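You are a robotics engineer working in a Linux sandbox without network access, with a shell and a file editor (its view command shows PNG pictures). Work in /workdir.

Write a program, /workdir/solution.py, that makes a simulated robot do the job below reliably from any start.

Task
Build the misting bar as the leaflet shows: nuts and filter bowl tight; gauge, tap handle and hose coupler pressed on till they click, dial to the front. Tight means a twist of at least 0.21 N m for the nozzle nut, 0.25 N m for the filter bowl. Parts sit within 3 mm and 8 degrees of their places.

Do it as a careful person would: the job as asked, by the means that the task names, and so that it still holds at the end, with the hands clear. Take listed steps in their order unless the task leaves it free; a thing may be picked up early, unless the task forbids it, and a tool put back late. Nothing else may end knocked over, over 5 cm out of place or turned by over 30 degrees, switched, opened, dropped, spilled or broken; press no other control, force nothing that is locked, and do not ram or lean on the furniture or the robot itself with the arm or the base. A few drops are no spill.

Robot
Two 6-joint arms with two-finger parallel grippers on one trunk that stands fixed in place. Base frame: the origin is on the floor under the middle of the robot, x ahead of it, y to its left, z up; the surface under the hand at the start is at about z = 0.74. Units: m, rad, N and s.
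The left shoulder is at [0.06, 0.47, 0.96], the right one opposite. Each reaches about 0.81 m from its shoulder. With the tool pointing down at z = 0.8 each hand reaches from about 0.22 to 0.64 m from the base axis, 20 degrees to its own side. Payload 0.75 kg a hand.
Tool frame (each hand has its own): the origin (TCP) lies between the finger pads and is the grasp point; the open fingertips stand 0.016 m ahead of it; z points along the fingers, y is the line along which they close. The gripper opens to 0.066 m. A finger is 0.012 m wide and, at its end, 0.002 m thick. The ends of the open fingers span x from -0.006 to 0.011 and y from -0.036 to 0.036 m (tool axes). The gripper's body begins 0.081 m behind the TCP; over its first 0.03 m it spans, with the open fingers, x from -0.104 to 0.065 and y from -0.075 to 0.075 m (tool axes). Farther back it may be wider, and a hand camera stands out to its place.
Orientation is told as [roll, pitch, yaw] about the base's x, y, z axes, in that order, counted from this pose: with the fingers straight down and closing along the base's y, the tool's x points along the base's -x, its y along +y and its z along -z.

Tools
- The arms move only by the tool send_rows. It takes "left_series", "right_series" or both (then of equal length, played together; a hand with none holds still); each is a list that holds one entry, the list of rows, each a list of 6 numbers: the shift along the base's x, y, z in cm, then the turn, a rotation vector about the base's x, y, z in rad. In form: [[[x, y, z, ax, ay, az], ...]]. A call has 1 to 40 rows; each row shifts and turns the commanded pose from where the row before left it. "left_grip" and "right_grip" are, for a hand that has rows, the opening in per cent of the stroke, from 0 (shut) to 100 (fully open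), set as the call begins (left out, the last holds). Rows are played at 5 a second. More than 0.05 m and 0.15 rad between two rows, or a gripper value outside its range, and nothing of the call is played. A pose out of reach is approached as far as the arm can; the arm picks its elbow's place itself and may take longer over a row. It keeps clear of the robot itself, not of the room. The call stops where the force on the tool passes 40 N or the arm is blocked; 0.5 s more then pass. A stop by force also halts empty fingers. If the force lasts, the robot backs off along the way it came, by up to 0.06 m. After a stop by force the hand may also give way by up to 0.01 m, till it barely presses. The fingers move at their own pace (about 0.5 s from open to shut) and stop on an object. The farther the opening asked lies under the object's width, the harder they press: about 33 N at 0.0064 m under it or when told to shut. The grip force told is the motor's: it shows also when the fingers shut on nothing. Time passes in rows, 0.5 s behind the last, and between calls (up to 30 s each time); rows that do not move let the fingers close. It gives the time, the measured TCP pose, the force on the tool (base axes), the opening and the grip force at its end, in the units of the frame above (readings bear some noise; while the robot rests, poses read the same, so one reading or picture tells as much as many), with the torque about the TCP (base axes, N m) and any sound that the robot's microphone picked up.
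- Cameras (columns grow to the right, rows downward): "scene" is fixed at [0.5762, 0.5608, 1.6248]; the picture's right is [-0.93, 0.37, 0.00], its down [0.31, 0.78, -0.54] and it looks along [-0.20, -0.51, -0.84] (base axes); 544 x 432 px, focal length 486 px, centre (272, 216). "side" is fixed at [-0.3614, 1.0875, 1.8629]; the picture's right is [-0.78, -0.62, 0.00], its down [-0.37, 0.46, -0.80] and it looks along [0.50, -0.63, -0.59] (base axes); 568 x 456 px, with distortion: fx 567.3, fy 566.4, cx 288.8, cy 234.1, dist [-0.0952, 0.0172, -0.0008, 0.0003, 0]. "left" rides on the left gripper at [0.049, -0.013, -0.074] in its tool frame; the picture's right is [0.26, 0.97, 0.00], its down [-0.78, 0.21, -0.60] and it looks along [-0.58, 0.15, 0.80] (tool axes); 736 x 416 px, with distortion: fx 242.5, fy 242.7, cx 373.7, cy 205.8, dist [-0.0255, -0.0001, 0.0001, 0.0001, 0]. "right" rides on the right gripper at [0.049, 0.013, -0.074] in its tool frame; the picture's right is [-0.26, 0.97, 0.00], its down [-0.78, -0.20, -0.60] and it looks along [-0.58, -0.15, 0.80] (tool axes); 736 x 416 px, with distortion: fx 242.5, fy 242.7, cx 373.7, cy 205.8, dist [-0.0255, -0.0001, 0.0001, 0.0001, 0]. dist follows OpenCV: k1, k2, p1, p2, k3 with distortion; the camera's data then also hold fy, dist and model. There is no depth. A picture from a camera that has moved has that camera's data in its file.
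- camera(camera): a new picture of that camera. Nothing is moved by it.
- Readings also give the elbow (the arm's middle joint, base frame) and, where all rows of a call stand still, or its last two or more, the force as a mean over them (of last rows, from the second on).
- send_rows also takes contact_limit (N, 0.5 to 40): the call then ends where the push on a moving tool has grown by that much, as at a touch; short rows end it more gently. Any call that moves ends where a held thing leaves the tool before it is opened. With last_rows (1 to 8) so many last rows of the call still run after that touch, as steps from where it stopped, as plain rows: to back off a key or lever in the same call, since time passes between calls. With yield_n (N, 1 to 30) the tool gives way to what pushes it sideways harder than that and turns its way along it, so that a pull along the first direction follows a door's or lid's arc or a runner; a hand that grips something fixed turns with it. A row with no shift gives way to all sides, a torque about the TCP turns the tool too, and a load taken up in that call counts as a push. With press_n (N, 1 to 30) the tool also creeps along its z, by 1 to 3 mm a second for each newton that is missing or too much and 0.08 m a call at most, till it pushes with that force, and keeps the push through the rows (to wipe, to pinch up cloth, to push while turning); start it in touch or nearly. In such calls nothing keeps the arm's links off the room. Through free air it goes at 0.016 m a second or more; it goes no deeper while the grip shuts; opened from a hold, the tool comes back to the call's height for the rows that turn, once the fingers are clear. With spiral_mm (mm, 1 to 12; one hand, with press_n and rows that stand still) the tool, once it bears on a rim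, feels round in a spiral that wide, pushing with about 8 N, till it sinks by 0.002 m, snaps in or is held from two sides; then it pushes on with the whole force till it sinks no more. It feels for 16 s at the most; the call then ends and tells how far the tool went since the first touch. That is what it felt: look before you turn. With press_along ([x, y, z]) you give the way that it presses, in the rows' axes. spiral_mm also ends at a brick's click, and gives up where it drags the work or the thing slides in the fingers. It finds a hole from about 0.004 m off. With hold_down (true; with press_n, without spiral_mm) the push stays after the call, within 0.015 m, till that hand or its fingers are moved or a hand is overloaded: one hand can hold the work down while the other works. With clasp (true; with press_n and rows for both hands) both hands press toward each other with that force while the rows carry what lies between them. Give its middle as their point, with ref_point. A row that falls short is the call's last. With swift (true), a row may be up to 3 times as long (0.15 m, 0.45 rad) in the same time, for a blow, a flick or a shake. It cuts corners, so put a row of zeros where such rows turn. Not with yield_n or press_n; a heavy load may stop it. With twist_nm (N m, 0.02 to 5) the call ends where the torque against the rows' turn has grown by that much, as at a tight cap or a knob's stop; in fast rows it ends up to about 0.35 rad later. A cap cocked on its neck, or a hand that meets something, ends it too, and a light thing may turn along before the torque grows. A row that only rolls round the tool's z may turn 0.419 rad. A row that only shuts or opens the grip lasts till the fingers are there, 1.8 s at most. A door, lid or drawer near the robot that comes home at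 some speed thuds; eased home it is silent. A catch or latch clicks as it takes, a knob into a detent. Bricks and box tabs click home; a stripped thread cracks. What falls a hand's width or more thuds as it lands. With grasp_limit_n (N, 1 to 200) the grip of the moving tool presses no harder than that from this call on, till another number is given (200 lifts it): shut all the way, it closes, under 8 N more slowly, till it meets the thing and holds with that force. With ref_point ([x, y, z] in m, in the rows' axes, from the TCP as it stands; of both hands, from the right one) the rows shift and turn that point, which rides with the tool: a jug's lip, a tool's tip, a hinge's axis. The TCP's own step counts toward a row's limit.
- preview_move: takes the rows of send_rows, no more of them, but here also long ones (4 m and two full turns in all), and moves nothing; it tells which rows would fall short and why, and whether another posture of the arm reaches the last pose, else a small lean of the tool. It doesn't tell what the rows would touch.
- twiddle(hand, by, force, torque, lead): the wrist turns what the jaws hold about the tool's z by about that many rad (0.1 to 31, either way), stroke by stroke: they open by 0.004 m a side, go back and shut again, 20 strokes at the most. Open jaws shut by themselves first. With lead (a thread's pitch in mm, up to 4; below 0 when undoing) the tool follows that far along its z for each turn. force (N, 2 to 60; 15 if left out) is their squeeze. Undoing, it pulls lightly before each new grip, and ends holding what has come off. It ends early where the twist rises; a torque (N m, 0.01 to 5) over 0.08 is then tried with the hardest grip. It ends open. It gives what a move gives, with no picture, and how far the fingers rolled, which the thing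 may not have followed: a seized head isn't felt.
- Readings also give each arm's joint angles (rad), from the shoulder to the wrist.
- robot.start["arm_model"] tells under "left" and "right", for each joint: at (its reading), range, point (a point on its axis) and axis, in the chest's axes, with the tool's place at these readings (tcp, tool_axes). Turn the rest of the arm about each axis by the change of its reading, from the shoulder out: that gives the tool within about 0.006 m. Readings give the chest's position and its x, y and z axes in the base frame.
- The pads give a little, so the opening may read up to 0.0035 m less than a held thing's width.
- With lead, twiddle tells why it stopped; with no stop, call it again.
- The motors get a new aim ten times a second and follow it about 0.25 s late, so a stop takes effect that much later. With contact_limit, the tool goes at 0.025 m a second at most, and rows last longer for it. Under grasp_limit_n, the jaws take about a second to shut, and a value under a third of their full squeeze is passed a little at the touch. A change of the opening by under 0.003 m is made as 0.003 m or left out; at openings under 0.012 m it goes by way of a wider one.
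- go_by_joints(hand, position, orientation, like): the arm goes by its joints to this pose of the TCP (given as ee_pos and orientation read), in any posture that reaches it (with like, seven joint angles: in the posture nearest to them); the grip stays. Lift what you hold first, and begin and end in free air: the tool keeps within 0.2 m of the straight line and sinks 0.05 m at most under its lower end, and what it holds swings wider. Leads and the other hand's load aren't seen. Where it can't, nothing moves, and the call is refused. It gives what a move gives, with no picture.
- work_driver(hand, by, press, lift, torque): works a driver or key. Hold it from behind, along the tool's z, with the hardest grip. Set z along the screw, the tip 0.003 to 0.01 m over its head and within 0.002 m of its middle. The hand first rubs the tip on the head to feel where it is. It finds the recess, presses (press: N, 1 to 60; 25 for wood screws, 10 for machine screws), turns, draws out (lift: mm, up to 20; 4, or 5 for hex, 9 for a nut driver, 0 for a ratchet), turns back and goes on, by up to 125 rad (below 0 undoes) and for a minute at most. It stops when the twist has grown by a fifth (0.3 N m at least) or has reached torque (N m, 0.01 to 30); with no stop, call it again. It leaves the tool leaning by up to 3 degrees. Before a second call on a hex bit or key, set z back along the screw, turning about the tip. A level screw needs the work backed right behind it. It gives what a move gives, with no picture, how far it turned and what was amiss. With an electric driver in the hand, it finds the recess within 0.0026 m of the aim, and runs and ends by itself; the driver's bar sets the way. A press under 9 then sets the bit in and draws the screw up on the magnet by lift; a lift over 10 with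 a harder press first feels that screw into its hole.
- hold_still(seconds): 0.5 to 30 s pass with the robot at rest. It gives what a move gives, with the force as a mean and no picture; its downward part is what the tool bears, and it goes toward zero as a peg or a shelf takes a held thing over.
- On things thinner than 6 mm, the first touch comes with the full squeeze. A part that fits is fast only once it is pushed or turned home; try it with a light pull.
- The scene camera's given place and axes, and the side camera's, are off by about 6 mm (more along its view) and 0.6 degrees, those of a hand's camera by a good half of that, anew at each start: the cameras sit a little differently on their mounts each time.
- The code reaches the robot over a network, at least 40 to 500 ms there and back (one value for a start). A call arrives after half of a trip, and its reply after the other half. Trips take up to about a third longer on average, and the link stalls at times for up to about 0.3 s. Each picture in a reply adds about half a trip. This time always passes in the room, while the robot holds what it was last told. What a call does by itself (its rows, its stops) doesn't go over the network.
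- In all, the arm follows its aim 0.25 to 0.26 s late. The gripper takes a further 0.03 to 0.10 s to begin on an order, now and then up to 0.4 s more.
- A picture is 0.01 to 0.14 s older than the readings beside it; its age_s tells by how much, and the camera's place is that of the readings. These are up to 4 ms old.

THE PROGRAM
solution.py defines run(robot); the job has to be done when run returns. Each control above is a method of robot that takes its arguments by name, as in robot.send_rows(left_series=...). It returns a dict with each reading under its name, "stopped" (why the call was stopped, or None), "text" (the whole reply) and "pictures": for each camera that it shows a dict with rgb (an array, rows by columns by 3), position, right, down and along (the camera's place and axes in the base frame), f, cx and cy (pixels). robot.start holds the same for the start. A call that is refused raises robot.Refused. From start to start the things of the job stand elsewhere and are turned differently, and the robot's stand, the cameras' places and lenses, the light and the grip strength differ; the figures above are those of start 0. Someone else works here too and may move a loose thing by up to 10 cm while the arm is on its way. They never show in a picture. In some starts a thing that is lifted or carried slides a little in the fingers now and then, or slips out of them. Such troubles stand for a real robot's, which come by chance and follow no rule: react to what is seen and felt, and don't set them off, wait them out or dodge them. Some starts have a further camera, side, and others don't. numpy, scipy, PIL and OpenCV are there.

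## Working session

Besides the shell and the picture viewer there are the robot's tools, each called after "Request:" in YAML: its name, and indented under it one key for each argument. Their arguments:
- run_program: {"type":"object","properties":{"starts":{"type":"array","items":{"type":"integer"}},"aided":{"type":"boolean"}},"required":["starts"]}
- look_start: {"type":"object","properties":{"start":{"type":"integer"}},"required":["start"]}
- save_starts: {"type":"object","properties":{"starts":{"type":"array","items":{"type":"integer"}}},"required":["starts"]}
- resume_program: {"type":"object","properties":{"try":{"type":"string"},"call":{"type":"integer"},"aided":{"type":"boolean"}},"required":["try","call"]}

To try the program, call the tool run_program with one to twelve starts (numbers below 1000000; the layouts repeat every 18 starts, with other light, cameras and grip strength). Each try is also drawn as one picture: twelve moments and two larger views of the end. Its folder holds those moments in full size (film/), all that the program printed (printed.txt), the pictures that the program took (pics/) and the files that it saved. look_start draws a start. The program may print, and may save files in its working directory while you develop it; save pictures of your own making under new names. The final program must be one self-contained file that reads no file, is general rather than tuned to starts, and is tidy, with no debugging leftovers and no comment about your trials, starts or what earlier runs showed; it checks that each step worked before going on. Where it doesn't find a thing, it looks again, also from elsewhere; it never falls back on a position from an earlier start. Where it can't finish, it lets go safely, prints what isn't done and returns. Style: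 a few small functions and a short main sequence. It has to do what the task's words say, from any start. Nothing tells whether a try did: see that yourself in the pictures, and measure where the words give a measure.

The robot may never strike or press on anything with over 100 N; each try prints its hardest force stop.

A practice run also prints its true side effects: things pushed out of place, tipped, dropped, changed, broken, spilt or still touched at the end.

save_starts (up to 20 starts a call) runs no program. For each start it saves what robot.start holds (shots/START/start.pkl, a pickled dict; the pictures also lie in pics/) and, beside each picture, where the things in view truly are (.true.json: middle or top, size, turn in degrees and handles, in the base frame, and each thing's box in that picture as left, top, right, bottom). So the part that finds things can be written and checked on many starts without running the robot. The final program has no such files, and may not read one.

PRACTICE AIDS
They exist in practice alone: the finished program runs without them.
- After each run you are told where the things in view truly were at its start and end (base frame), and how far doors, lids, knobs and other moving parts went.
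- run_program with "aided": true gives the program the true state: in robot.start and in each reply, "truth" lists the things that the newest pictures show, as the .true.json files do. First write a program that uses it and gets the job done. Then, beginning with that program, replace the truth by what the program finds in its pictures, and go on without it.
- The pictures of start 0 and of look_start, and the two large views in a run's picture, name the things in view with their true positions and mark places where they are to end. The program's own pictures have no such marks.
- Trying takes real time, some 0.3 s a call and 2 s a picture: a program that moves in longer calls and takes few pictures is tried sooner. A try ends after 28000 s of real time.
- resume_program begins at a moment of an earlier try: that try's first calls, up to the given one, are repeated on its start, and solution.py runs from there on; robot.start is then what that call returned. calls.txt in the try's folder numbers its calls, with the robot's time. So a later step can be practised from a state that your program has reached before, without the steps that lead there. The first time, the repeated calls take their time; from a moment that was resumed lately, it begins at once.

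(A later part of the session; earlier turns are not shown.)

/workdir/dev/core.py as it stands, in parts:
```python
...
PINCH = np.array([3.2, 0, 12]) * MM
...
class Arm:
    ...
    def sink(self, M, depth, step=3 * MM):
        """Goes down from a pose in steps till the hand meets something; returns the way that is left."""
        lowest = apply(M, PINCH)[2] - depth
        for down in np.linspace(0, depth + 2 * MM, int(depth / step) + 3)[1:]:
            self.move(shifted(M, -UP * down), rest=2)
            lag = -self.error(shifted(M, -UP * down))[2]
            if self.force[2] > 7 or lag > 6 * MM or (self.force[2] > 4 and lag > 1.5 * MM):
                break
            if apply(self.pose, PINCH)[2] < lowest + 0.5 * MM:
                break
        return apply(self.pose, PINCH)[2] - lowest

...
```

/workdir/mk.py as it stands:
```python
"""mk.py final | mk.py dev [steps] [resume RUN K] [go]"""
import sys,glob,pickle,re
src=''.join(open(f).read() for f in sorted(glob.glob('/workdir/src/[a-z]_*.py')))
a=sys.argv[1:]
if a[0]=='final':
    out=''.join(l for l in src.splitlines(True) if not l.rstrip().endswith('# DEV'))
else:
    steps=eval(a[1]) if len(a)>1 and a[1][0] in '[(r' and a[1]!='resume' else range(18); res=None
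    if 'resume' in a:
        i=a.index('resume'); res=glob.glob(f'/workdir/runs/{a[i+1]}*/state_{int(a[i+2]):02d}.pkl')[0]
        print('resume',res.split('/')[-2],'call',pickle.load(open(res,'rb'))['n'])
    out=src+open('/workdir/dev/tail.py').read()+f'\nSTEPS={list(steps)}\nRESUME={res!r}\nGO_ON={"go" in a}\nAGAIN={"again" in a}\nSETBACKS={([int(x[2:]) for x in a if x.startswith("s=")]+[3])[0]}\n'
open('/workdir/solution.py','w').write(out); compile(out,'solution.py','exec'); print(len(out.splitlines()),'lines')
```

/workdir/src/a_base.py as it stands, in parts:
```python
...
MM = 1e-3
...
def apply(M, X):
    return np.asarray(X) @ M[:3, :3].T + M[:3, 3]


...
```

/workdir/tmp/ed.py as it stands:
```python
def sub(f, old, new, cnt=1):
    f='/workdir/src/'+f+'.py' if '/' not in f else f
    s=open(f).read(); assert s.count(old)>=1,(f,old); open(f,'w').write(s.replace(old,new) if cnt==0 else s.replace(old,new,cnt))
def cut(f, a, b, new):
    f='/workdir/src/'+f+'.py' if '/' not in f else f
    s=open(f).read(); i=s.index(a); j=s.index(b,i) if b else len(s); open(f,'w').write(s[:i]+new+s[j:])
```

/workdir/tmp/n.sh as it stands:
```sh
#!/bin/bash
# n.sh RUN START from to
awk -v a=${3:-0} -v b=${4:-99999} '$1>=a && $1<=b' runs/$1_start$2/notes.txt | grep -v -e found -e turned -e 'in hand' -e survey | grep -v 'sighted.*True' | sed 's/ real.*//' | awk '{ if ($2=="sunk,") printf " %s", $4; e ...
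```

```bash
cd /workdir; for s in 8 24 29 30 1 3 5 7; do echo "== $s: found $(grep -c found runs/028_start$s/notes.txt)"; grep -v -e found -e STEP -e 'in hand' runs/028_start$s/notes.txt | cut -c1-110; done
```

```text
== 8: found 18
11 survey right [0.74 0.72 0.65 0.64 0.80] [-0.1 -0.4  0.1 -1.  -1.4  4.2]
22 survey left [0.80 0.81 0.80 0.72 0.77] [-0.1 -0.4 -0.1 -2.2  0.2  1.2]
30 bands ['orange nozzle', 'blue nozzle', 'orange nozzle', 'blue nozzle'] cpu 60
30 sealing ring direct right cost 1.9 lean 34 w [4.0] [-30.0 -300.1 9.8] tilt 0 dir -43 yaw 3 -> [1.5 -34.9 64
48    sunk, left [-0.1]
51    sighted 0.89 True [-0.2 -0.3 -0.0 5.4 -6.3 0.0] z [47.0]
55 END True real 272 cpu 65
== 24: found 18
11 survey right [0.73 0.77 0.69 0.64 0.80] [ 0.  -0.3  0.2 -2.4 -0.7  4.3]
22 survey left [0.80 0.77 0.82 0.74 0.79] [ 0.  -0.2  0.2 -1.4 -1.4  0.6]
22 bands ['orange nozzle', 'blue nozzle', 'orange nozzle', 'blue nozzle'] cpu 44
22 sealing ring direct right cost 0.1 lean 12 w [4.0] [-29.9 -299.9 9.4] tilt 0 dir 87 yaw -0 -> [0.0 -35.0 64
37    sunk, left [0.5]
40    sighted 0.90 True [-0.4 0.1 -0.0 -15.3 10.3 -0.0] z [47.4]
44 END True real 231 cpu 49
== 29: found 18
11 survey right [0.74 0.72 0.64 0.57 0.74] [-0.1 -0.2  0.3  1.4  0.4  0.7]
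22 survey left [0.80 0.78 0.79 0.70 0.77] [-0.1  0.3 -0.7  0.3 -0.4  0.9]
22 bands ['orange nozzle', 'blue nozzle', 'orange nozzle', 'blue nozzle'] cpu 54
22 sealing ring direct right cost 0.9 lean 24 w [4.0] [-29.9 -299.9 9.7] tilt 1 dir -38 yaw 3 -> [0.0 -35.0 64
42    sunk, left [-2.2]
45    sighted 0.77 True [-2.8 3.2 -0.0 -311.7 -206.7 0.3] z [55.4]
64    sighted 0.97 True [-1.1 -0.8 -0.0 -10.9 3.4 0.0] z [47.0]
68 END True real 264 cpu 59
== 30: found 18
11 survey right [0.75 0.74 0.62 0.63 0.75] [ 0.1 -0.1 -0.1 -1.3 -0.2 -2.8]
22 survey left [0.80 0.77 0.81 0.73 0.76] [ 0.   0.3 -0.2  2.5 -0.2  0.6]
22 bands ['orange nozzle', 'blue nozzle', 'orange nozzle', 'blue nozzle'] cpu 49
22 sealing ring direct right cost 0.0 lean 0 w [4.0] [-29.9 -299.9 9.4] tilt 0 dir 77 yaw 0 -> [0.0 -35.0 64.3
40    sunk, left [0.3]
43    sighted 0.94 True [-0.5 -0.7 0.0 -20.2 3.6 0.0] z [47.5]
47 END True real 242 cpu 54
== 1: found 18
11 survey right [0.74 0.77 0.59 0.64 0.76] [-0.1 -0.1 -0.3  2.6  0.6  1.1]
22 survey left [0.79 0.77 0.81 0.75 0.72] [-0.   0.  -0.   0.2 -0.5 -1.2]
22 bands ['orange nozzle', 'blue nozzle', 'orange nozzle', 'blue nozzle'] cpu 47
22 sealing ring direct right cost 0.2 lean 12 w [4.0] [-30.0 -299.9 9.4] tilt 1 dir 134 yaw 4 -> [0.0 -35.0 64
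41    sunk, left [-0.8]
44    sighted 0.94 True [0.6 0.1 -0.0 -2.6 4.2 -0.0] z [47.1]
48 END True real 254 cpu 53
== 3: found 18
11 survey right [0.80 0.75 0.57 0.64 0.74] [ 0.1  0.2 -0.2 -0.1 -0.3  0. ]
22 survey left [0.82 0.78 0.80 0.74 0.81] [-0.1 -0.  -0.1 -1.8 -1.1 -0.7]
22 bands ['orange nozzle', 'blue nozzle', 'orange nozzle', 'blue nozzle'] cpu 58
22 sealing ring direct right cost 0.7 lean 24 w [4.0] [-29.9 -300.0 9.6] tilt 0 dir -23 yaw 0 -> [0.0 -35.0 64
42    sunk, left [0.1]
45    sighted 0.98 True [-1.3 -0.9 0.0 -4.6 12.3 -0.0] z [47.4]
49 END True real 256 cpu 62
== 5: found 18
11 survey right [0.84 0.72 0.63 0.60 0.75] [-0.1  0.1 -0.4 -0.3 -0.1  2.3]
22 survey left [0.82 0.76 0.79 0.72 0.78] [ 0.1  0.   0.1 -1.4  0.3 -0.5]
26 bands ['orange nozzle', 'blue nozzle', 'orange nozzle', 'blue nozzle'] cpu 48
26 sealing ring direct right cost 0.2 lean 12 w [4.0] [-29.9 -299.8 9.5] tilt 0 dir -106 yaw 2 -> [-0.2 -35.1 
42    sunk, left [-1.2]
45    sighted 0.89 True [-0.3 0.3 -0.0 -10.6 5.7 -0.0] z [47.0]
49 END True real 240 cpu 53
== 7: found 18
11 survey right [0.77 0.75 0.72 0.62 0.86] [ 0.  -0.2 -0.3 -3.5 -1.4  6. ]
22 survey left [0.80 0.72 0.81 0.70 0.75] [-0.  -0.2 -0.7 -0.3  3.8  3.1]
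22 bands ['orange nozzle', 'blue nozzle', 'orange nozzle', 'blue nozzle'] cpu 51
22 sealing ring direct right cost 0.9 lean 24 w [4.0] [-30.0 -299.9 9.8] tilt 1 dir -133 yaw -6 -> [0.0 -35.0 
40    sunk, left [-0.6]
43    sighted 0.93 True [-1.5 -0.0 0.0 -14.4 6.0 0.0] z [47.0]
47 END True real 246 cpu 56
```

```bash
cd /workdir/tmp; python - <<'E'
from ed import *
sub('f_move',"for down in np.linspace(0, depth + 2 * MM, int(depth / step) + 3)[1:]:","for down in np.r_[np.linspace(0, depth, int(depth / step) + 2)[1:], depth + MM, depth + 2 * MM]:")
sub('f_move',"if apply(self.pose, PINCH)[2] < lowest + 0.5 * MM:","if apply(self.pose, PINCH)[2] < lowest + 0.9 * MM:")
E
cd ..; python mk.py dev "range(18)" s=12
```

```text
1784 lines
```

Request:
run_program:
  starts: [37,39,41,43,45,46,50,52,53,38,47,44]

```text
start 37: the program ran to its end; ended at 1677 s after 950 calls; force stops 0; side effects: none; picture: runs/029_start37/film.png
truly, at the start (base frame, m): misting manifold middle [0.498, -0.022, 0.78], turned -90.0 degrees; tip strainer middle [0.354, 0.294, 0.762], turned -147.0 degrees; misting nozzle middle [0.472, 0.288, 0.76], turned -99.0 degrees; tip strainer middle [0.597, 0.305, 0.762], turned 137.0 degrees; misting nozzle middle [0.411, 0.23, 0.76], turned 1.0 degrees; tip strainer middle [0.326, 0.353, 0.762], turned 107.0 degrees; misting nozzle middle [0.513, 0.297, 0.76], turned -49.0 degrees; tip strainer middle [0.594, 0.234, 0.762], turned -72.0 degrees; misting nozzle middle [0.45, 0.389, 0.76], turned 113.0 degrees; sealing ring middle [0.471, -0.322, 0.759], turned -90.0 degrees; filter screen middle [0.571, -0.504, 0.767], turned -98.0 degrees; nozzle nut middle [0.333, 0.4, 0.761], turned -59.0 degrees; nozzle nut middle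 [0.303, 0.291, 0.761], turned -110.0 degrees; nozzle nut middle [0.501, 0.375, 0.761], turned -172.0 degrees; nozzle nut middle [0.583, 0.385, 0.761], turned -30.0 degrees; filter bowl middle [0.59, -0.34, 0.776], turned 79.0 degrees
truly, at the end (base frame, m): misting manifold middle [0.496, -0.02, 0.78], turned -89.0 degrees; tip strainer middle [0.495, 0.133, 0.803], turned -117.0 degrees; misting nozzle middle [0.496, 0.017, 0.823], turned 44.0 degrees; tip strainer middle [0.493, 0.191, 0.803], turned 107.0 degrees; misting nozzle middle [0.493, 0.191, 0.823], turned 11.0 degrees; misting nozzle middle [0.494, 0.133, 0.823], turned 97.0 degrees; sealing ring middle [0.496, -0.056, 0.796], turned -67.0 degrees; filter screen middle [0.497, -0.055, 0.821], turned -52.0 degrees; nozzle nut middle [0.493, 0.192, 0.811], turned -89.0 degrees; nozzle nut middle [0.496, 0.018, 0.811], turned 2.0 degrees; nozzle nut middle [0.494, 0.134, 0.811], turned 154.0 degrees; nozzle nut middle [0.495, 0.076, 0.811], turned -78.0 degrees; filter bowl middle [0.497, -0.055, 0.826], turned 100.0 degrees; pressure gauge middle [0.497, -0.125, 0.821], turned -90.0 degrees; tap handle middle [0.498, -0.181, 0.808], turned 91.0 degrees; hose coupler middle [0.499, -0.235, 0.817], turned -59.0 degrees

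start 39: the program ran to its end; ended at 626 s after 366 calls; force stops 0; side effects: none; picture: runs/029_start39/film.png
truly, at the start (base frame, m): misting manifold middle [0.545, -0.03, 0.78], turned -90.0 degrees; tip strainer middle [0.404, 0.221, 0.762], turned 38.0 degrees; misting nozzle middle [0.403, 0.279, 0.759], turned -51.0 degrees; tip strainer middle [0.373, 0.344, 0.762], turned -154.0 degrees; misting nozzle middle [0.463, 0.216, 0.76], turned 15.0 degrees; tip strainer middle [0.497, 0.293, 0.762], turned -52.0 degrees; misting nozzle middle [0.645, 0.241, 0.76], turned 137.0 degrees; tip strainer middle [0.64, 0.382, 0.762], turned 82.0 degrees; misting nozzle middle [0.626, 0.333, 0.76], turned 125.0 degrees; sealing ring middle [0.515, -0.33, 0.759], turned -90.0 degrees; filter screen middle [0.514, -0.516, 0.767], turned 108.0 degrees; nozzle nut middle [0.42, 0.372, 0.761], turned -90.0 degrees; nozzle nut middle [0.359, 0.273, 0.761], turned -171.0 degrees; nozzle nut middle [0.54, 0.372, 0.761], turned -90.0 degrees; nozzle nut middle [0.472, 0.355, 0.761], turned -68.0 degrees; filter bowl middle [0.641, -0.303, 0.776], turned 168.0 degrees
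truly, at the end (base frame, m): misting manifold middle [0.545, -0.03, 0.78], turned -90.0 degrees; tip strainer middle [0.545, 0.008, 0.803], turned -128.0 degrees; misting nozzle middle [0.403, 0.279, 0.759], turned -51.0 degrees; tip strainer middle [0.545, 0.124, 0.803], turned -154.0 degrees; misting nozzle middle [0.463, 0.216, 0.76], turned 17.0 degrees; tip strainer middle [0.545, 0.067, 0.803], turned -36.0 degrees; misting nozzle middle [0.546, 0.182, 0.823], turned 137.0 degrees; tip strainer middle [0.546, 0.182, 0.803], turned 67.0 degrees; misting nozzle middle [0.544, 0.124, 0.823], turned 65.0 degrees; sealing ring middle [0.515, -0.33, 0.759], turned -90.0 degrees; filter screen middle [0.514, -0.516, 0.767], turned 108.0 degrees; nozzle nut middle [0.42, 0.372, 0.761], turned -90.0 degrees; nozzle nut middle [0.359, 0.273, 0.761], turned -171.0 degrees; nozzle nut middle [0.54, 0.372, 0.761], turned -90.0 degrees; nozzle nut middle [0.472, 0.355, 0.761], turned -68.0 degrees; filter bowl middle [0.641, -0.303, 0.776], turned 168.0 degrees
the blue nozzle does not go in
the orange nozzle cannot be reached
the orange nozzle cannot be reached
the orange nozzle cannot be reached
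the orange nozzle cannot be reached
the orange nozzle cannot be reached
the orange nozzle cannot be reached
the orange nozzle cannot be reached
the orange nozzle cannot be reached
the orange nozzle cannot be reached
the orange nozzle cannot be reached
the orange nozzle cannot be reached
the orange nozzle cannot be reached
ABORT setbacks

start 41: the program ran to its end; ended at 1555 s after 844 calls; force stops 0; side effects: none; picture: runs/029_start41/film.png
truly, at the start (base frame, m): misting manifold middle [0.445, 0.02, 0.78], turned -90.0 degrees; tip strainer middle [0.531, 0.357, 0.762], turned 106.0 degrees; misting nozzle middle [0.264, 0.417, 0.76], turned 94.0 degrees; tip strainer middle [0.46, 0.413, 0.762], turned 178.0 degrees; misting nozzle middle [0.286, 0.272, 0.76], turned 85.0 degrees; tip strainer middle [0.44, 0.305, 0.765], turned -90.0 degrees; misting nozzle middle [0.279, 0.334, 0.76], turned -73.0 degrees; tip strainer middle [0.5, 0.305, 0.765], turned -90.0 degrees; misting nozzle middle [0.527, 0.399, 0.76], turned -139.0 degrees; sealing ring middle [0.415, -0.28, 0.759], turned -90.0 degrees; filter screen middle [0.446, -0.46, 0.767], turned -138.0 degrees; nozzle nut middle [0.332, 0.272, 0.761], turned 127.0 degrees; nozzle nut middle [0.319, 0.396, 0.761], turned 129.0 degrees; nozzle nut middle [0.463, 0.457, 0.761], turned 60.0 degrees; nozzle nut middle [0.535, 0.444, 0.761], turned -72.0 degrees; filter bowl middle [0.527, -0.237, 0.776], turned -84.0 degrees
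truly, at the end (base frame, m): misting manifold middle [0.443, 0.021, 0.78], turned -90.0 degrees; tip strainer middle [0.442, 0.175, 0.803], turned 76.0 degrees; misting nozzle middle [0.442, 0.117, 0.823], turned 123.0 degrees; tip strainer middle [0.441, 0.233, 0.803], turned 163.0 degrees; misting nozzle middle [0.442, 0.175, 0.823], turned 125.0 degrees; tip strainer middle [0.443, 0.117, 0.803], turned -105.0 degrees; misting nozzle middle [0.441, 0.233, 0.823], turned -74.0 degrees; misting nozzle middle [0.443, 0.059, 0.823], turned -170.0 degrees; sealing ring middle [0.444, -0.014, 0.796], turned -62.0 degrees; filter screen middle [0.443, -0.014, 0.821], turned -92.0 degrees; nozzle nut middle [0.443, 0.117, 0.811], turned 164.0 degrees; nozzle nut middle [0.443, 0.059, 0.811], turned 158.0 degrees; nozzle nut middle [0.442, 0.233, 0.811], turned 1.0 degrees; nozzle nut middle [0.442, 0.175, 0.811], turned -132.0 degrees; filter bowl middle [0.443, -0.014, 0.826], turned -77.0 degrees; pressure gauge middle [0.444, -0.084, 0.821], turned -90.0 degrees
the tap handle does not sit in its place
the tap handle cannot be reached
the tap handle cannot be reached
the tap handle cannot be reached
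the tap handle cannot be reached
the tap handle cannot be reached
the tap handle cannot be reached
the tap handle cannot be reached
the tap handle cannot be reached
the tap handle cannot be reached
the tap handle cannot be reached
the tap handle cannot be reached
the tap handle cannot be reached
ABORT setbacks

start 43: the program ran to its end; ended at 1976 s after 930 calls; force stops 0; side effects: none; picture: runs/029_start43/film.png
truly, at the start (base frame, m): misting manifold middle [0.495, 0.02, 0.78], turned -90.0 degrees; tip strainer middle [0.48, 0.401, 0.762], turned -153.0 degrees; misting nozzle middle [0.321, 0.253, 0.76], turned -92.0 degrees; tip strainer middle [0.321, 0.458, 0.762], turned 46.0 degrees; misting nozzle middle [0.49, 0.362, 0.764], turned -90.0 degrees; tip strainer middle [0.312, 0.314, 0.762], turned -33.0 degrees; misting nozzle middle [0.533, 0.391, 0.76], turned -148.0 degrees; tip strainer middle [0.599, 0.311, 0.762], turned -69.0 degrees; misting nozzle middle [0.6, 0.364, 0.76], turned -5.0 degrees; sealing ring middle [0.465, -0.28, 0.759], turned -90.0 degrees; filter screen middle [0.473, -0.414, 0.775], turned -78.0 degrees; nozzle nut middle [0.374, 0.391, 0.761], turned 56.0 degrees; nozzle nut middle [0.43, 0.422, 0.761], turned -90.0 degrees; nozzle nut middle [0.364, 0.444, 0.761], turned -5.0 degrees; nozzle nut middle [0.554, 0.447, 0.761], turned 77.0 degrees; filter bowl middle [0.555, -0.28, 0.776], turned -90.0 degrees
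truly, at the end (base frame, m): misting manifold middle [0.493, 0.021, 0.78], turned -90.0 degrees; tip strainer middle [0.491, 0.233, 0.803], turned -167.0 degrees; misting nozzle middle [0.492, 0.117, 0.823], turned 108.0 degrees; misting nozzle middle [0.491, 0.175, 0.823], turned -122.0 degrees; misting nozzle middle [0.491, 0.233, 0.823], turned -89.0 degrees; tip strainer middle [0.492, 0.059, 0.803], turned -115.0 degrees; misting nozzle middle [0.492, 0.059, 0.823], turned -53.0 degrees; sealing ring middle [0.493, -0.014, 0.796], turned -45.0 degrees; filter screen middle [0.493, -0.014, 0.821], turned -17.0 degrees; nozzle nut middle [0.492, 0.059, 0.811], turned 80.0 degrees; nozzle nut middle [0.491, 0.233, 0.811], turned -136.0 degrees; nozzle nut middle [0.492, 0.117, 0.811], turned -65.0 degrees; nozzle nut middle [0.492, 0.175, 0.811], turned 19.0 degrees; filter bowl middle [0.493, -0.014, 0.826], turned -68.0 degrees; pressure gauge middle [0.493, -0.084, 0.821], turned -90.0 degrees; tap handle middle [0.494, -0.14, 0.808], turned 91.0 degrees
the orange nozzle is not where it was seen
the tap handle is not where it was seen

start 45: the program ran to its end; ended at 2135 s after 1057 calls; force stops 0; side effects: none; picture: runs/029_start45/film.png
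truly, at the start (base frame, m): misting manifold middle [0.495, -0.03, 0.78], turned -90.0 degrees; tip strainer middle [0.418, 0.211, 0.762], turned -122.0 degrees; misting nozzle middle [0.426, 0.288, 0.759], turned 146.0 degrees; tip strainer middle [0.451, 0.386, 0.762], turned 41.0 degrees; misting nozzle middle [0.375, 0.214, 0.76], turned -175.0 degrees; tip strainer middle [0.429, 0.338, 0.762], turned 107.0 degrees; misting nozzle middle [0.319, 0.29, 0.76], turned -62.0 degrees; tip strainer middle [0.352, 0.334, 0.762], turned 8.0 degrees; misting nozzle middle [0.34, 0.404, 0.76], turned 32.0 degrees; sealing ring middle [0.465, -0.33, 0.759], turned -90.0 degrees; filter screen middle [0.542, -0.514, 0.767], turned -149.0 degrees; nozzle nut middle [0.312, 0.215, 0.761], turned 33.0 degrees; nozzle nut middle [0.597, 0.325, 0.761], turned -111.0 degrees; nozzle nut middle [0.58, 0.404, 0.761], turned -156.0 degrees; nozzle nut middle [0.387, 0.395, 0.761], turned 136.0 degrees; filter bowl middle [0.293, -0.27, 0.776], turned 143.0 degrees
truly, at the end (base frame, m): misting manifold middle [0.494, -0.029, 0.78], turned -90.0 degrees; tip strainer middle [0.494, 0.125, 0.803], turned -123.0 degrees; misting nozzle middle [0.495, 0.067, 0.823], turned 165.0 degrees; tip strainer middle [0.494, 0.067, 0.803], turned 11.0 degrees; misting nozzle middle [0.494, 0.125, 0.823], turned -146.0 degrees; tip strainer middle [0.494, 0.183, 0.803], turned 91.0 degrees; misting nozzle middle [0.494, 0.183, 0.823], turned -64.0 degrees; tip strainer middle [0.494, 0.008, 0.803], turned 126.0 degrees; misting nozzle middle [0.494, 0.008, 0.823], turned -106.0 degrees; sealing ring middle [0.494, -0.063, 0.796], turned -32.0 degrees; filter screen middle [0.495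, -0.063, 0.821], turned -103.0 degrees; nozzle nut middle [0.494, 0.183, 0.811], turned 29.0 degrees; nozzle nut middle [0.494, 0.009, 0.811], turned -166.0 degrees; nozzle nut middle [0.494, 0.125, 0.811], turned 145.0 degrees; nozzle nut middle [0.494, 0.067, 0.811], turned 73.0 degrees; filter bowl middle [0.494, -0.064, 0.826], turned 120.0 degrees

start 46: the program ran to its end; ended at 1983 s after 1168 calls; force stops 0; side effects: none; picture: runs/029_start46/film.png
truly, at the start (base frame, m): misting manifold middle [0.495, -0.03, 0.78], turned -90.0 degrees; tip strainer middle [0.318, 0.202, 0.762], turned 168.0 degrees; misting nozzle middle [0.586, 0.389, 0.76], turned 152.0 degrees; tip strainer middle [0.365, 0.288, 0.761], turned 123.0 degrees; misting nozzle middle [0.357, 0.35, 0.76], turned -164.0 degrees; tip strainer middle [0.538, 0.365, 0.762], turned -70.0 degrees; misting nozzle middle [0.581, 0.276, 0.76], turned -131.0 degrees; tip strainer middle [0.418, 0.38, 0.762], turned -166.0 degrees; misting nozzle middle [0.49, 0.312, 0.764], turned 111.0 degrees; sealing ring middle [0.465, -0.33, 0.759], turned -90.0 degrees; filter screen middle [0.527, -0.396, 0.775], turned -62.0 degrees; nozzle nut middle [0.359, 0.404, 0.761], turned -171.0 degrees; nozzle nut middle [0.303, 0.259, 0.761], turned -106.0 degrees; nozzle nut middle [0.305, 0.362, 0.761], turned -13.0 degrees; nozzle nut middle [0.465, 0.39, 0.761], turned 54.0 degrees; filter bowl middle [0.322, -0.276, 0.776], turned -108.0 degrees
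truly, at the end (base frame, m): misting manifold middle [0.493, -0.029, 0.78], turned -90.0 degrees; tip strainer middle [0.492, 0.067, 0.803], turned -178.0 degrees; misting nozzle middle [0.492, 0.183, 0.823], turned 106.0 degrees; tip strainer middle [0.493, 0.009, 0.803], turned -25.0 degrees; misting nozzle middle [0.492, 0.125, 0.823], turned 180.0 degrees; tip strainer middle [0.492, 0.183, 0.803], turned -86.0 degrees; misting nozzle middle [0.492, 0.068, 0.823], turned 153.0 degrees; tip strainer middle [0.492, 0.125, 0.803], turned 163.0 degrees; misting nozzle middle [0.492, 0.009, 0.823], turned 124.0 degrees; sealing ring middle [0.494, -0.063, 0.796], turned -63.0 degrees; filter screen middle [0.493, -0.063, 0.821], turned -31.0 degrees; nozzle nut middle [0.492, 0.125, 0.811], turned 144.0 degrees; nozzle nut middle [0.492, 0.067, 0.811], turned -94.0 degrees; nozzle nut middle [0.492, 0.009, 0.811], turned 131.0 degrees; nozzle nut middle [0.491, 0.183, 0.811], turned 25.0 degrees; filter bowl middle [0.493, -0.064, 0.826], turned -131.0 degrees
the tap handle does not go in
the tap handle does not go in

start 50: the program ran to its end; ended at 1876 s after 1039 calls; force stops 0; side effects: none; picture: runs/029_start50/film.png
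truly, at the start (base frame, m): misting manifold middle [0.545, -0.08, 0.78], turned -90.0 degrees; tip strainer middle [0.42, 0.205, 0.765], turned -90.0 degrees; misting nozzle middle [0.48, 0.328, 0.76], turned -26.0 degrees; tip strainer middle [0.381, 0.32, 0.762], turned -106.0 degrees; misting nozzle middle [0.637, 0.154, 0.76], turned -133.0 degrees; tip strainer middle [0.589, 0.237, 0.76], turned -145.0 degrees; misting nozzle middle [0.443, 0.168, 0.76], turned -6.0 degrees; tip strainer middle [0.439, 0.303, 0.762], turned 39.0 degrees; misting nozzle middle [0.646, 0.26, 0.76], turned 145.0 degrees; sealing ring middle [0.515, -0.38, 0.759], turned -90.0 degrees; filter screen middle [0.605, -0.493, 0.775], turned -21.0 degrees; nozzle nut middle [0.363, 0.214, 0.761], turned 125.0 degrees; nozzle nut middle [0.362, 0.274, 0.761], turned -18.0 degrees; nozzle nut middle [0.54, 0.322, 0.761], turned -90.0 degrees; nozzle nut middle [0.642, 0.353, 0.761], turned 20.0 degrees; filter bowl middle [0.629, -0.387, 0.776], turned -91.0 degrees
truly, at the end (base frame, m): misting manifold middle [0.543, -0.079, 0.78], turned -90.0 degrees; tip strainer middle [0.543, -0.041, 0.803], turned 165.0 degrees; misting nozzle middle [0.544, 0.133, 0.823], turned -41.0 degrees; tip strainer middle [0.543, 0.074, 0.803], turned 105.0 degrees; misting nozzle middle [0.543, -0.042, 0.823], turned -123.0 degrees; misting nozzle middle [0.544, 0.016, 0.823], turned -82.0 degrees; tip strainer middle [0.543, 0.133, 0.803], turned 38.0 degrees; misting nozzle middle [0.544, 0.074, 0.823], turned 116.0 degrees; sealing ring middle [0.543, -0.114, 0.796], turned -71.0 degrees; filter screen middle [0.544, -0.114, 0.821], turned 10.0 degrees; nozzle nut middle [0.543, -0.041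, 0.811], turned -6.0 degrees; nozzle nut middle [0.543, 0.017, 0.811], turned -177.0 degrees; nozzle nut middle [0.543, 0.133, 0.811], turned -123.0 degrees; nozzle nut middle [0.543, 0.075, 0.811], turned -31.0 degrees; filter bowl middle [0.543, -0.114, 0.826], turned -98.0 degrees; pressure gauge middle [0.544, -0.184, 0.821], turned -90.0 degrees
the orange nozzle is not where it was seen

start 52: the program ran to its end; ended at 1826 s after 1003 calls; force stops 0; side effects: none; picture: runs/029_start52/film.png
truly, at the start (base frame, m): misting manifold middle [0.495, -0.03, 0.78], turned -90.0 degrees; tip strainer middle [0.37, 0.255, 0.765], turned -90.0 degrees; misting nozzle middle [0.355, 0.288, 0.759], turned 4.0 degrees; tip strainer middle [0.598, 0.404, 0.762], turned 35.0 degrees; misting nozzle middle [0.546, 0.464, 0.748], turned 48.0 degrees; tip strainer middle [0.313, 0.33, 0.762], turned 67.0 degrees; misting nozzle middle [0.315, 0.234, 0.76], turned 170.0 degrees; tip strainer middle [0.47, 0.29, 0.762], turned -178.0 degrees; misting nozzle middle [0.59, 0.364, 0.76], turned 158.0 degrees; sealing ring middle [0.465, -0.33, 0.759], turned -90.0 degrees; filter screen middle [0.491, -0.493, 0.767], turned -140.0 degrees; nozzle nut middle [0.435, 0.367, 0.761], turned 73.0 degrees; nozzle nut middle [0.406, 0.208, 0.761], turned -125.0 degrees; nozzle nut middle [0.367, 0.368, 0.761], turned 126.0 degrees; nozzle nut middle [0.502, 0.401, 0.761], turned 67.0 degrees; filter bowl middle [0.325, -0.328, 0.776], turned -178.0 degrees
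truly, at the end (base frame, m): misting manifold middle [0.492, -0.029, 0.78], turned -89.0 degrees; tip strainer middle [0.492, 0.008, 0.803], turned 149.0 degrees; misting nozzle middle [0.491, 0.066, 0.823], turned 56.0 degrees; tip strainer middle [0.49, 0.124, 0.803], turned -9.0 degrees; misting nozzle middle [0.492, 0.008, 0.823], turned 89.0 degrees; tip strainer middle [0.49, 0.182, 0.803], turned 67.0 degrees; misting nozzle middle [0.489, 0.182, 0.823], turned -176.0 degrees; tip strainer middle [0.492, 0.066, 0.803], turned -163.0 degrees; misting nozzle middle [0.49, 0.125, 0.823], turned 128.0 degrees; sealing ring middle [0.492, -0.065, 0.796], turned -36.0 degrees; filter screen middle [0.493, -0.064, 0.821], turned -94.0 degrees; nozzle nut middle [0.49, 0.183, 0.811], turned 27.0 degrees; nozzle nut middle [0.491, 0.067, 0.811], turned -143.0 degrees; nozzle nut middle [0.492, 0.009, 0.811], turned -61.0 degrees; nozzle nut middle [0.491, 0.125, 0.811], turned 20.0 degrees; filter bowl middle [0.492, -0.064, 0.826], turned 144.0 degrees
the tap handle is not where it was seen

start 53: the program ran to its end; ended at 2124 s after 1041 calls; force stops 0; side effects: none; picture: runs/029_start53/film.png
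truly, at the start (base frame, m): misting manifold middle [0.545, -0.08, 0.78], turned -90.0 degrees; tip strainer middle [0.477, 0.239, 0.762], turned 178.0 degrees; misting nozzle middle [0.4, 0.16, 0.76], turned 79.0 degrees; tip strainer middle [0.45, 0.335, 0.762], turned -149.0 degrees; misting nozzle middle [0.502, 0.345, 0.76], turned 80.0 degrees; tip strainer middle [0.65, 0.17, 0.762], turned 18.0 degrees; misting nozzle middle [0.374, 0.214, 0.76], turned 159.0 degrees; tip strainer middle [0.461, 0.287, 0.762], turned -1.0 degrees; misting nozzle middle [0.366, 0.26, 0.76], turned 118.0 degrees; sealing ring middle [0.515, -0.38, 0.759], turned -90.0 degrees; filter screen middle [0.516, -0.556, 0.767], turned 141.0 degrees; nozzle nut middle [0.643, 0.267, 0.761], turned -100.0 degrees; nozzle nut middle [0.545, 0.336, 0.761], turned -81.0 degrees; nozzle nut middle [0.369, 0.323, 0.761], turned 42.0 degrees; nozzle nut middle [0.638, 0.353, 0.761], turned -171.0 degrees; filter bowl middle [0.605, -0.38, 0.776], turned -90.0 degrees
truly, at the end (base frame, m): misting manifold middle [0.54, -0.079, 0.78], turned -89.0 degrees; tip strainer middle [0.538, 0.075, 0.803], turned -155.0 degrees; misting nozzle middle [0.537, 0.133, 0.823], turned 77.0 degrees; tip strainer middle [0.539, -0.041, 0.803], turned -60.0 degrees; misting nozzle middle [0.538, 0.075, 0.823], turned 90.0 degrees; tip strainer middle [0.539, 0.017, 0.803], turned 2.0 degrees; misting nozzle middle [0.539, 0.017, 0.823], turned 37.0 degrees; tip strainer middle [0.537, 0.133, 0.803], turned -19.0 degrees; misting nozzle middle [0.539, -0.041, 0.823], turned -124.0 degrees; sealing ring middle [0.541, -0.114, 0.796], turned -53.0 degrees; filter screen middle [0.54, -0.114, 0.821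], turned 172.0 degrees; nozzle nut middle [0.539, 0.017, 0.811], turned -165.0 degrees; nozzle nut middle [0.537, 0.133, 0.811], turned -142.0 degrees; nozzle nut middle [0.54, -0.041, 0.811], turned 124.0 degrees; nozzle nut middle [0.538, 0.075, 0.811], turned 136.0 degrees; filter bowl middle [0.541, -0.114, 0.826], turned -98.0 degrees

start 38: the program ran to its end; ended at 1664 s after 949 calls; force stops 0; side effects: none; picture: runs/029_start38/film.png
truly, at the start (base frame, m): misting manifold middle [0.495, -0.08, 0.78], turned -90.0 degrees; tip strainer middle [0.346, 0.163, 0.762], turned -74.0 degrees; misting nozzle middle [0.324, 0.311, 0.76], turned 91.0 degrees; tip strainer middle [0.512, 0.241, 0.762], turned 154.0 degrees; misting nozzle middle [0.6, 0.232, 0.76], turned 37.0 degrees; tip strainer middle [0.596, 0.184, 0.762], turned -159.0 degrees; misting nozzle middle [0.319, 0.27, 0.76], turned -158.0 degrees; tip strainer middle [0.473, 0.238, 0.76], turned 67.0 degrees; misting nozzle middle [0.519, 0.298, 0.756], turned 173.0 degrees; sealing ring middle [0.465, -0.38, 0.759], turned -90.0 degrees; filter screen middle [0.521, -0.542, 0.767], turned 62.0 degrees; nozzle nut middle [0.315, 0.21, 0.761], turned -162.0 degrees; nozzle nut middle [0.434, 0.313, 0.761], turned 25.0 degrees; nozzle nut middle [0.49, 0.322, 0.761], turned -90.0 degrees; nozzle nut middle [0.599, 0.292, 0.761], turned 12.0 degrees; filter bowl middle [0.324, -0.367, 0.776], turned 178.0 degrees
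truly, at the end (base frame, m): misting manifold middle [0.494, -0.08, 0.78], turned -90.0 degrees; tip strainer middle [0.494, 0.132, 0.803], turned -60.0 degrees; misting nozzle middle [0.494, 0.132, 0.823], turned 89.0 degrees; tip strainer middle [0.494, 0.074, 0.803], turned 169.0 degrees; misting nozzle middle [0.493, 0.074, 0.823], turned 20.0 degrees; tip strainer middle [0.494, 0.016, 0.803], turned -176.0 degrees; misting nozzle middle [0.494, 0.016, 0.823], turned -29.0 degrees; tip strainer middle [0.494, -0.042, 0.803], turned -60.0 degrees; misting nozzle middle [0.494, -0.042, 0.823], turned 121.0 degrees; sealing ring middle [0.493, -0.115, 0.796], turned -15.0 degrees; filter screen middle [0.494, -0.114, 0.821], turned 109.0 degrees; nozzle nut middle [0.493, 0.132, 0.811], turned -177.0 degrees; nozzle nut middle [0.494, 0.074, 0.811], turned -8.0 degrees; nozzle nut middle [0.494, -0.042, 0.811], turned -49.0 degrees; nozzle nut middle [0.494, 0.016, 0.811], turned -56.0 degrees; filter bowl middle [0.494, -0.115, 0.826], turned -160.0 degrees
the blue nozzle has turned in the hand
the blue nozzle did not stay as it was set down

start 47: the program ran to its end; ended at 1703 s after 878 calls; force stops 0; side effects: none; picture: runs/029_start47/film.png
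truly, at the start (base frame, m): misting manifold middle [0.495, 0.02, 0.78], turned -90.0 degrees; tip strainer middle [0.533, 0.429, 0.762], turned -46.0 degrees; misting nozzle middle [0.564, 0.397, 0.756], turned 0.0 degrees; tip strainer middle [0.493, 0.338, 0.76], turned 172.0 degrees; misting nozzle middle [0.427, 0.443, 0.76], turned 175.0 degrees; tip strainer middle [0.579, 0.331, 0.762], turned 108.0 degrees; misting nozzle middle [0.486, 0.419, 0.76], turned 135.0 degrees; tip strainer middle [0.578, 0.266, 0.762], turned 79.0 degrees; misting nozzle middle [0.532, 0.338, 0.759], turned -97.0 degrees; sealing ring middle [0.465, -0.28, 0.759], turned -90.0 degrees; filter screen middle [0.545, -0.454, 0.753], turned 180.0 degrees; nozzle nut middle [0.302, 0.253, 0.761], turned 77.0 degrees; nozzle nut middle [0.317, 0.346, 0.761], turned 8.0 degrees; nozzle nut middle [0.318, 0.405, 0.761], turned 96.0 degrees; nozzle nut middle [0.375, 0.436, 0.761], turned -176.0 degrees; filter bowl middle [0.31, -0.254, 0.776], turned 138.0 degrees
truly, at the end (base frame, m): misting manifold middle [0.492, 0.02, 0.78], turned -90.0 degrees; tip strainer middle [0.49, 0.232, 0.803], turned -59.0 degrees; misting nozzle middle [0.491, 0.232, 0.823], turned 175.0 degrees; tip strainer middle [0.492, 0.058, 0.803], turned 29.0 degrees; misting nozzle middle [0.491, 0.174, 0.823], turned 143.0 degrees; misting nozzle middle [0.492, 0.115, 0.823], turned 163.0 degrees; tip strainer middle [0.491, 0.174, 0.803], turned 63.0 degrees; misting nozzle middle [0.492, 0.058, 0.823], turned -119.0 degrees; sealing ring middle [0.494, -0.015, 0.796], turned -37.0 degrees; filter screen middle [0.493, -0.015, 0.821], turned 101.0 degrees; nozzle nut middle [0.491, 0.174, 0.811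], turned 76.0 degrees; nozzle nut middle [0.492, 0.116, 0.811], turned -23.0 degrees; nozzle nut middle [0.491, 0.232, 0.811], turned 66.0 degrees; nozzle nut middle [0.492, 0.058, 0.811], turned 165.0 degrees; filter bowl middle [0.493, -0.015, 0.826], turned -35.0 degrees; pressure gauge middle [0.493, -0.085, 0.821], turned -89.0 degrees
the orange nozzle is not where it was seen

start 44: the program ran to its end; ended at 2068 s after 1093 calls; force stops 0; side effects: none; picture: runs/029_start44/film.png
truly, at the start (base frame, m): misting manifold middle [0.495, 0.07, 0.78], turned -90.0 degrees; tip strainer middle [0.328, 0.378, 0.756], turned 70.0 degrees; misting nozzle middle [0.437, 0.459, 0.76], turned 144.0 degrees; tip strainer middle [0.402, 0.385, 0.762], turned -56.0 degrees; misting nozzle middle [0.501, 0.388, 0.76], turned 143.0 degrees; tip strainer middle [0.305, 0.387, 0.762], turned 101.0 degrees; misting nozzle middle [0.425, 0.504, 0.76], turned -97.0 degrees; tip strainer middle [0.308, 0.462, 0.762], turned 58.0 degrees; misting nozzle middle [0.59, 0.38, 0.76], turned -5.0 degrees; sealing ring middle [0.465, -0.23, 0.759], turned -90.0 degrees; filter screen middle [0.573, -0.353, 0.775], turned -91.0 degrees; nozzle nut middle [0.315, 0.509, 0.761], turned 109.0 degrees; nozzle nut middle [0.499, 0.468, 0.761], turned -148.0 degrees; nozzle nut middle [0.405, 0.301, 0.761], turned 1.0 degrees; nozzle nut middle [0.55, 0.472, 0.761], turned -90.0 degrees; filter bowl middle [0.555, -0.23, 0.776], turned -90.0 degrees
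truly, at the end (base frame, m): misting manifold middle [0.494, 0.071, 0.78], turned -90.0 degrees; tip strainer middle [0.494, 0.109, 0.803], turned -50.0 degrees; misting nozzle middle [0.493, 0.168, 0.823], turned 111.0 degrees; tip strainer middle [0.493, 0.168, 0.803], turned 3.0 degrees; misting nozzle middle [0.494, 0.225, 0.823], turned -158.0 degrees; tip strainer middle [0.494, 0.283, 0.803], turned 85.0 degrees; misting nozzle middle [0.494, 0.283, 0.823], turned -130.0 degrees; tip strainer middle [0.493, 0.226, 0.803], turned 28.0 degrees; misting nozzle middle [0.495, 0.109, 0.823], turned -51.0 degrees; sealing ring middle [0.494, 0.036, 0.796], turned -45.0 degrees; filter screen middle [0.494, 0.037, 0.821], turned -135.0 degrees; nozzle nut middle [0.494, 0.167, 0.811], turned 62.0 degrees; nozzle nut middle [0.494, 0.283, 0.811], turned 166.0 degrees; nozzle nut middle [0.494, 0.225, 0.811], turned -29.0 degrees; nozzle nut middle [0.494, 0.109, 0.811], turned -152.0 degrees; filter bowl middle [0.494, 0.036, 0.826], turned -55.0 degrees
the tap handle does not go in
the tap handle does not go in
```

```bash
cd /workdir; cp -r src /workdir/tmp/src_029; tmp/n.sh 029 39 100 290; tmp/n.sh 029 41 640 770 | head -20; grep -h END runs/029_start*/notes.txt
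```

```text
 [-0.1]
111 tip strainer direct left cost 1.9 lean 34 w [18.9] [-141.0 251.0 0.0] tilt 0 dir -60 yaw -75 -> [-0.3 37.9 42.0] tilt 0 dir 92 yaw 120 [0.5]
134 orange nozzle direct left cost 0.6 lean 24 w [12.9] [100.3 270.9 0.0] tilt 0 dir -177 yaw -30 -> [-0.4 211.5 62.6] tilt 0 dir 87 yaw -30 [0.8]
154 blue nozzle direct left cost 0.3 lean 12 w [12.9] [-81.9 245.9 0.0] tilt 0 dir 125 yaw -60 -> [-0.5 154.4 62.6] tilt 0 dir 81 yaw -30 [8.5] [8.4] [8.4] [8.4] [8.0] [8.2] [8.1] [8.3] [7.8] [8.2] [7.8]
251 SETBACK the blue nozzle does not go in
267    sighted 0.00 0.0 [-0.0 0.0 0.0 -0.0 0.0 -0.0] z [62.1]
267 blue nozzle direct left cost 0.7 lean 24 w [12.9] [81.1 362.9 0.0] tilt 0 dir -128 yaw 30 -> [0.0 153.4 62.6] tilt 0 dir 93 yaw -30 [0.8]
289 SETBACK the orange nozzle cannot be reached

680 gauge direct right cost 1.7 lean 24 w [41.4] [-30.4 -385.1 4.0] tilt 0 dir 167 yaw -0 -> [-1.0 -104.3 44.0] tilt 0 dir 13 yaw 0 [-0.0]
716 tap handle direct right cost 0.2 lean 0 w [9.0] [-114.6 -290.1 0.0] tilt 0 dir -1 yaw 7 -> [-0.7 -160.3 50.5] tilt 0 dir 14 yaw 0 [2.6]
760    sighted 0.00 0.0 [0.1 -0.2 0.9 1.8 8.3 0.9] z [51.3]
760 SETBACK the tap handle does not sit in its place
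767    sighted 0.00 0.0 [-0.1 -0.1 0.0 0.6 0.2 -13.2] z [49.8]
767 SETBACK the tap handle cannot be reached
950 END True real 1802 cpu 146
949 END True real 1840 cpu 168
930 END True real 1981 cpu 179
1093 END True real 2183 cpu 168
1057 END True real 2115 cpu 153
1168 END True real 1998 cpu 150
878 END True real 1831 cpu 140
1039 END True real 2101 cpu 150
1003 END True real 1982 cpu 175
1041 END True real 2204 cpu 148
```

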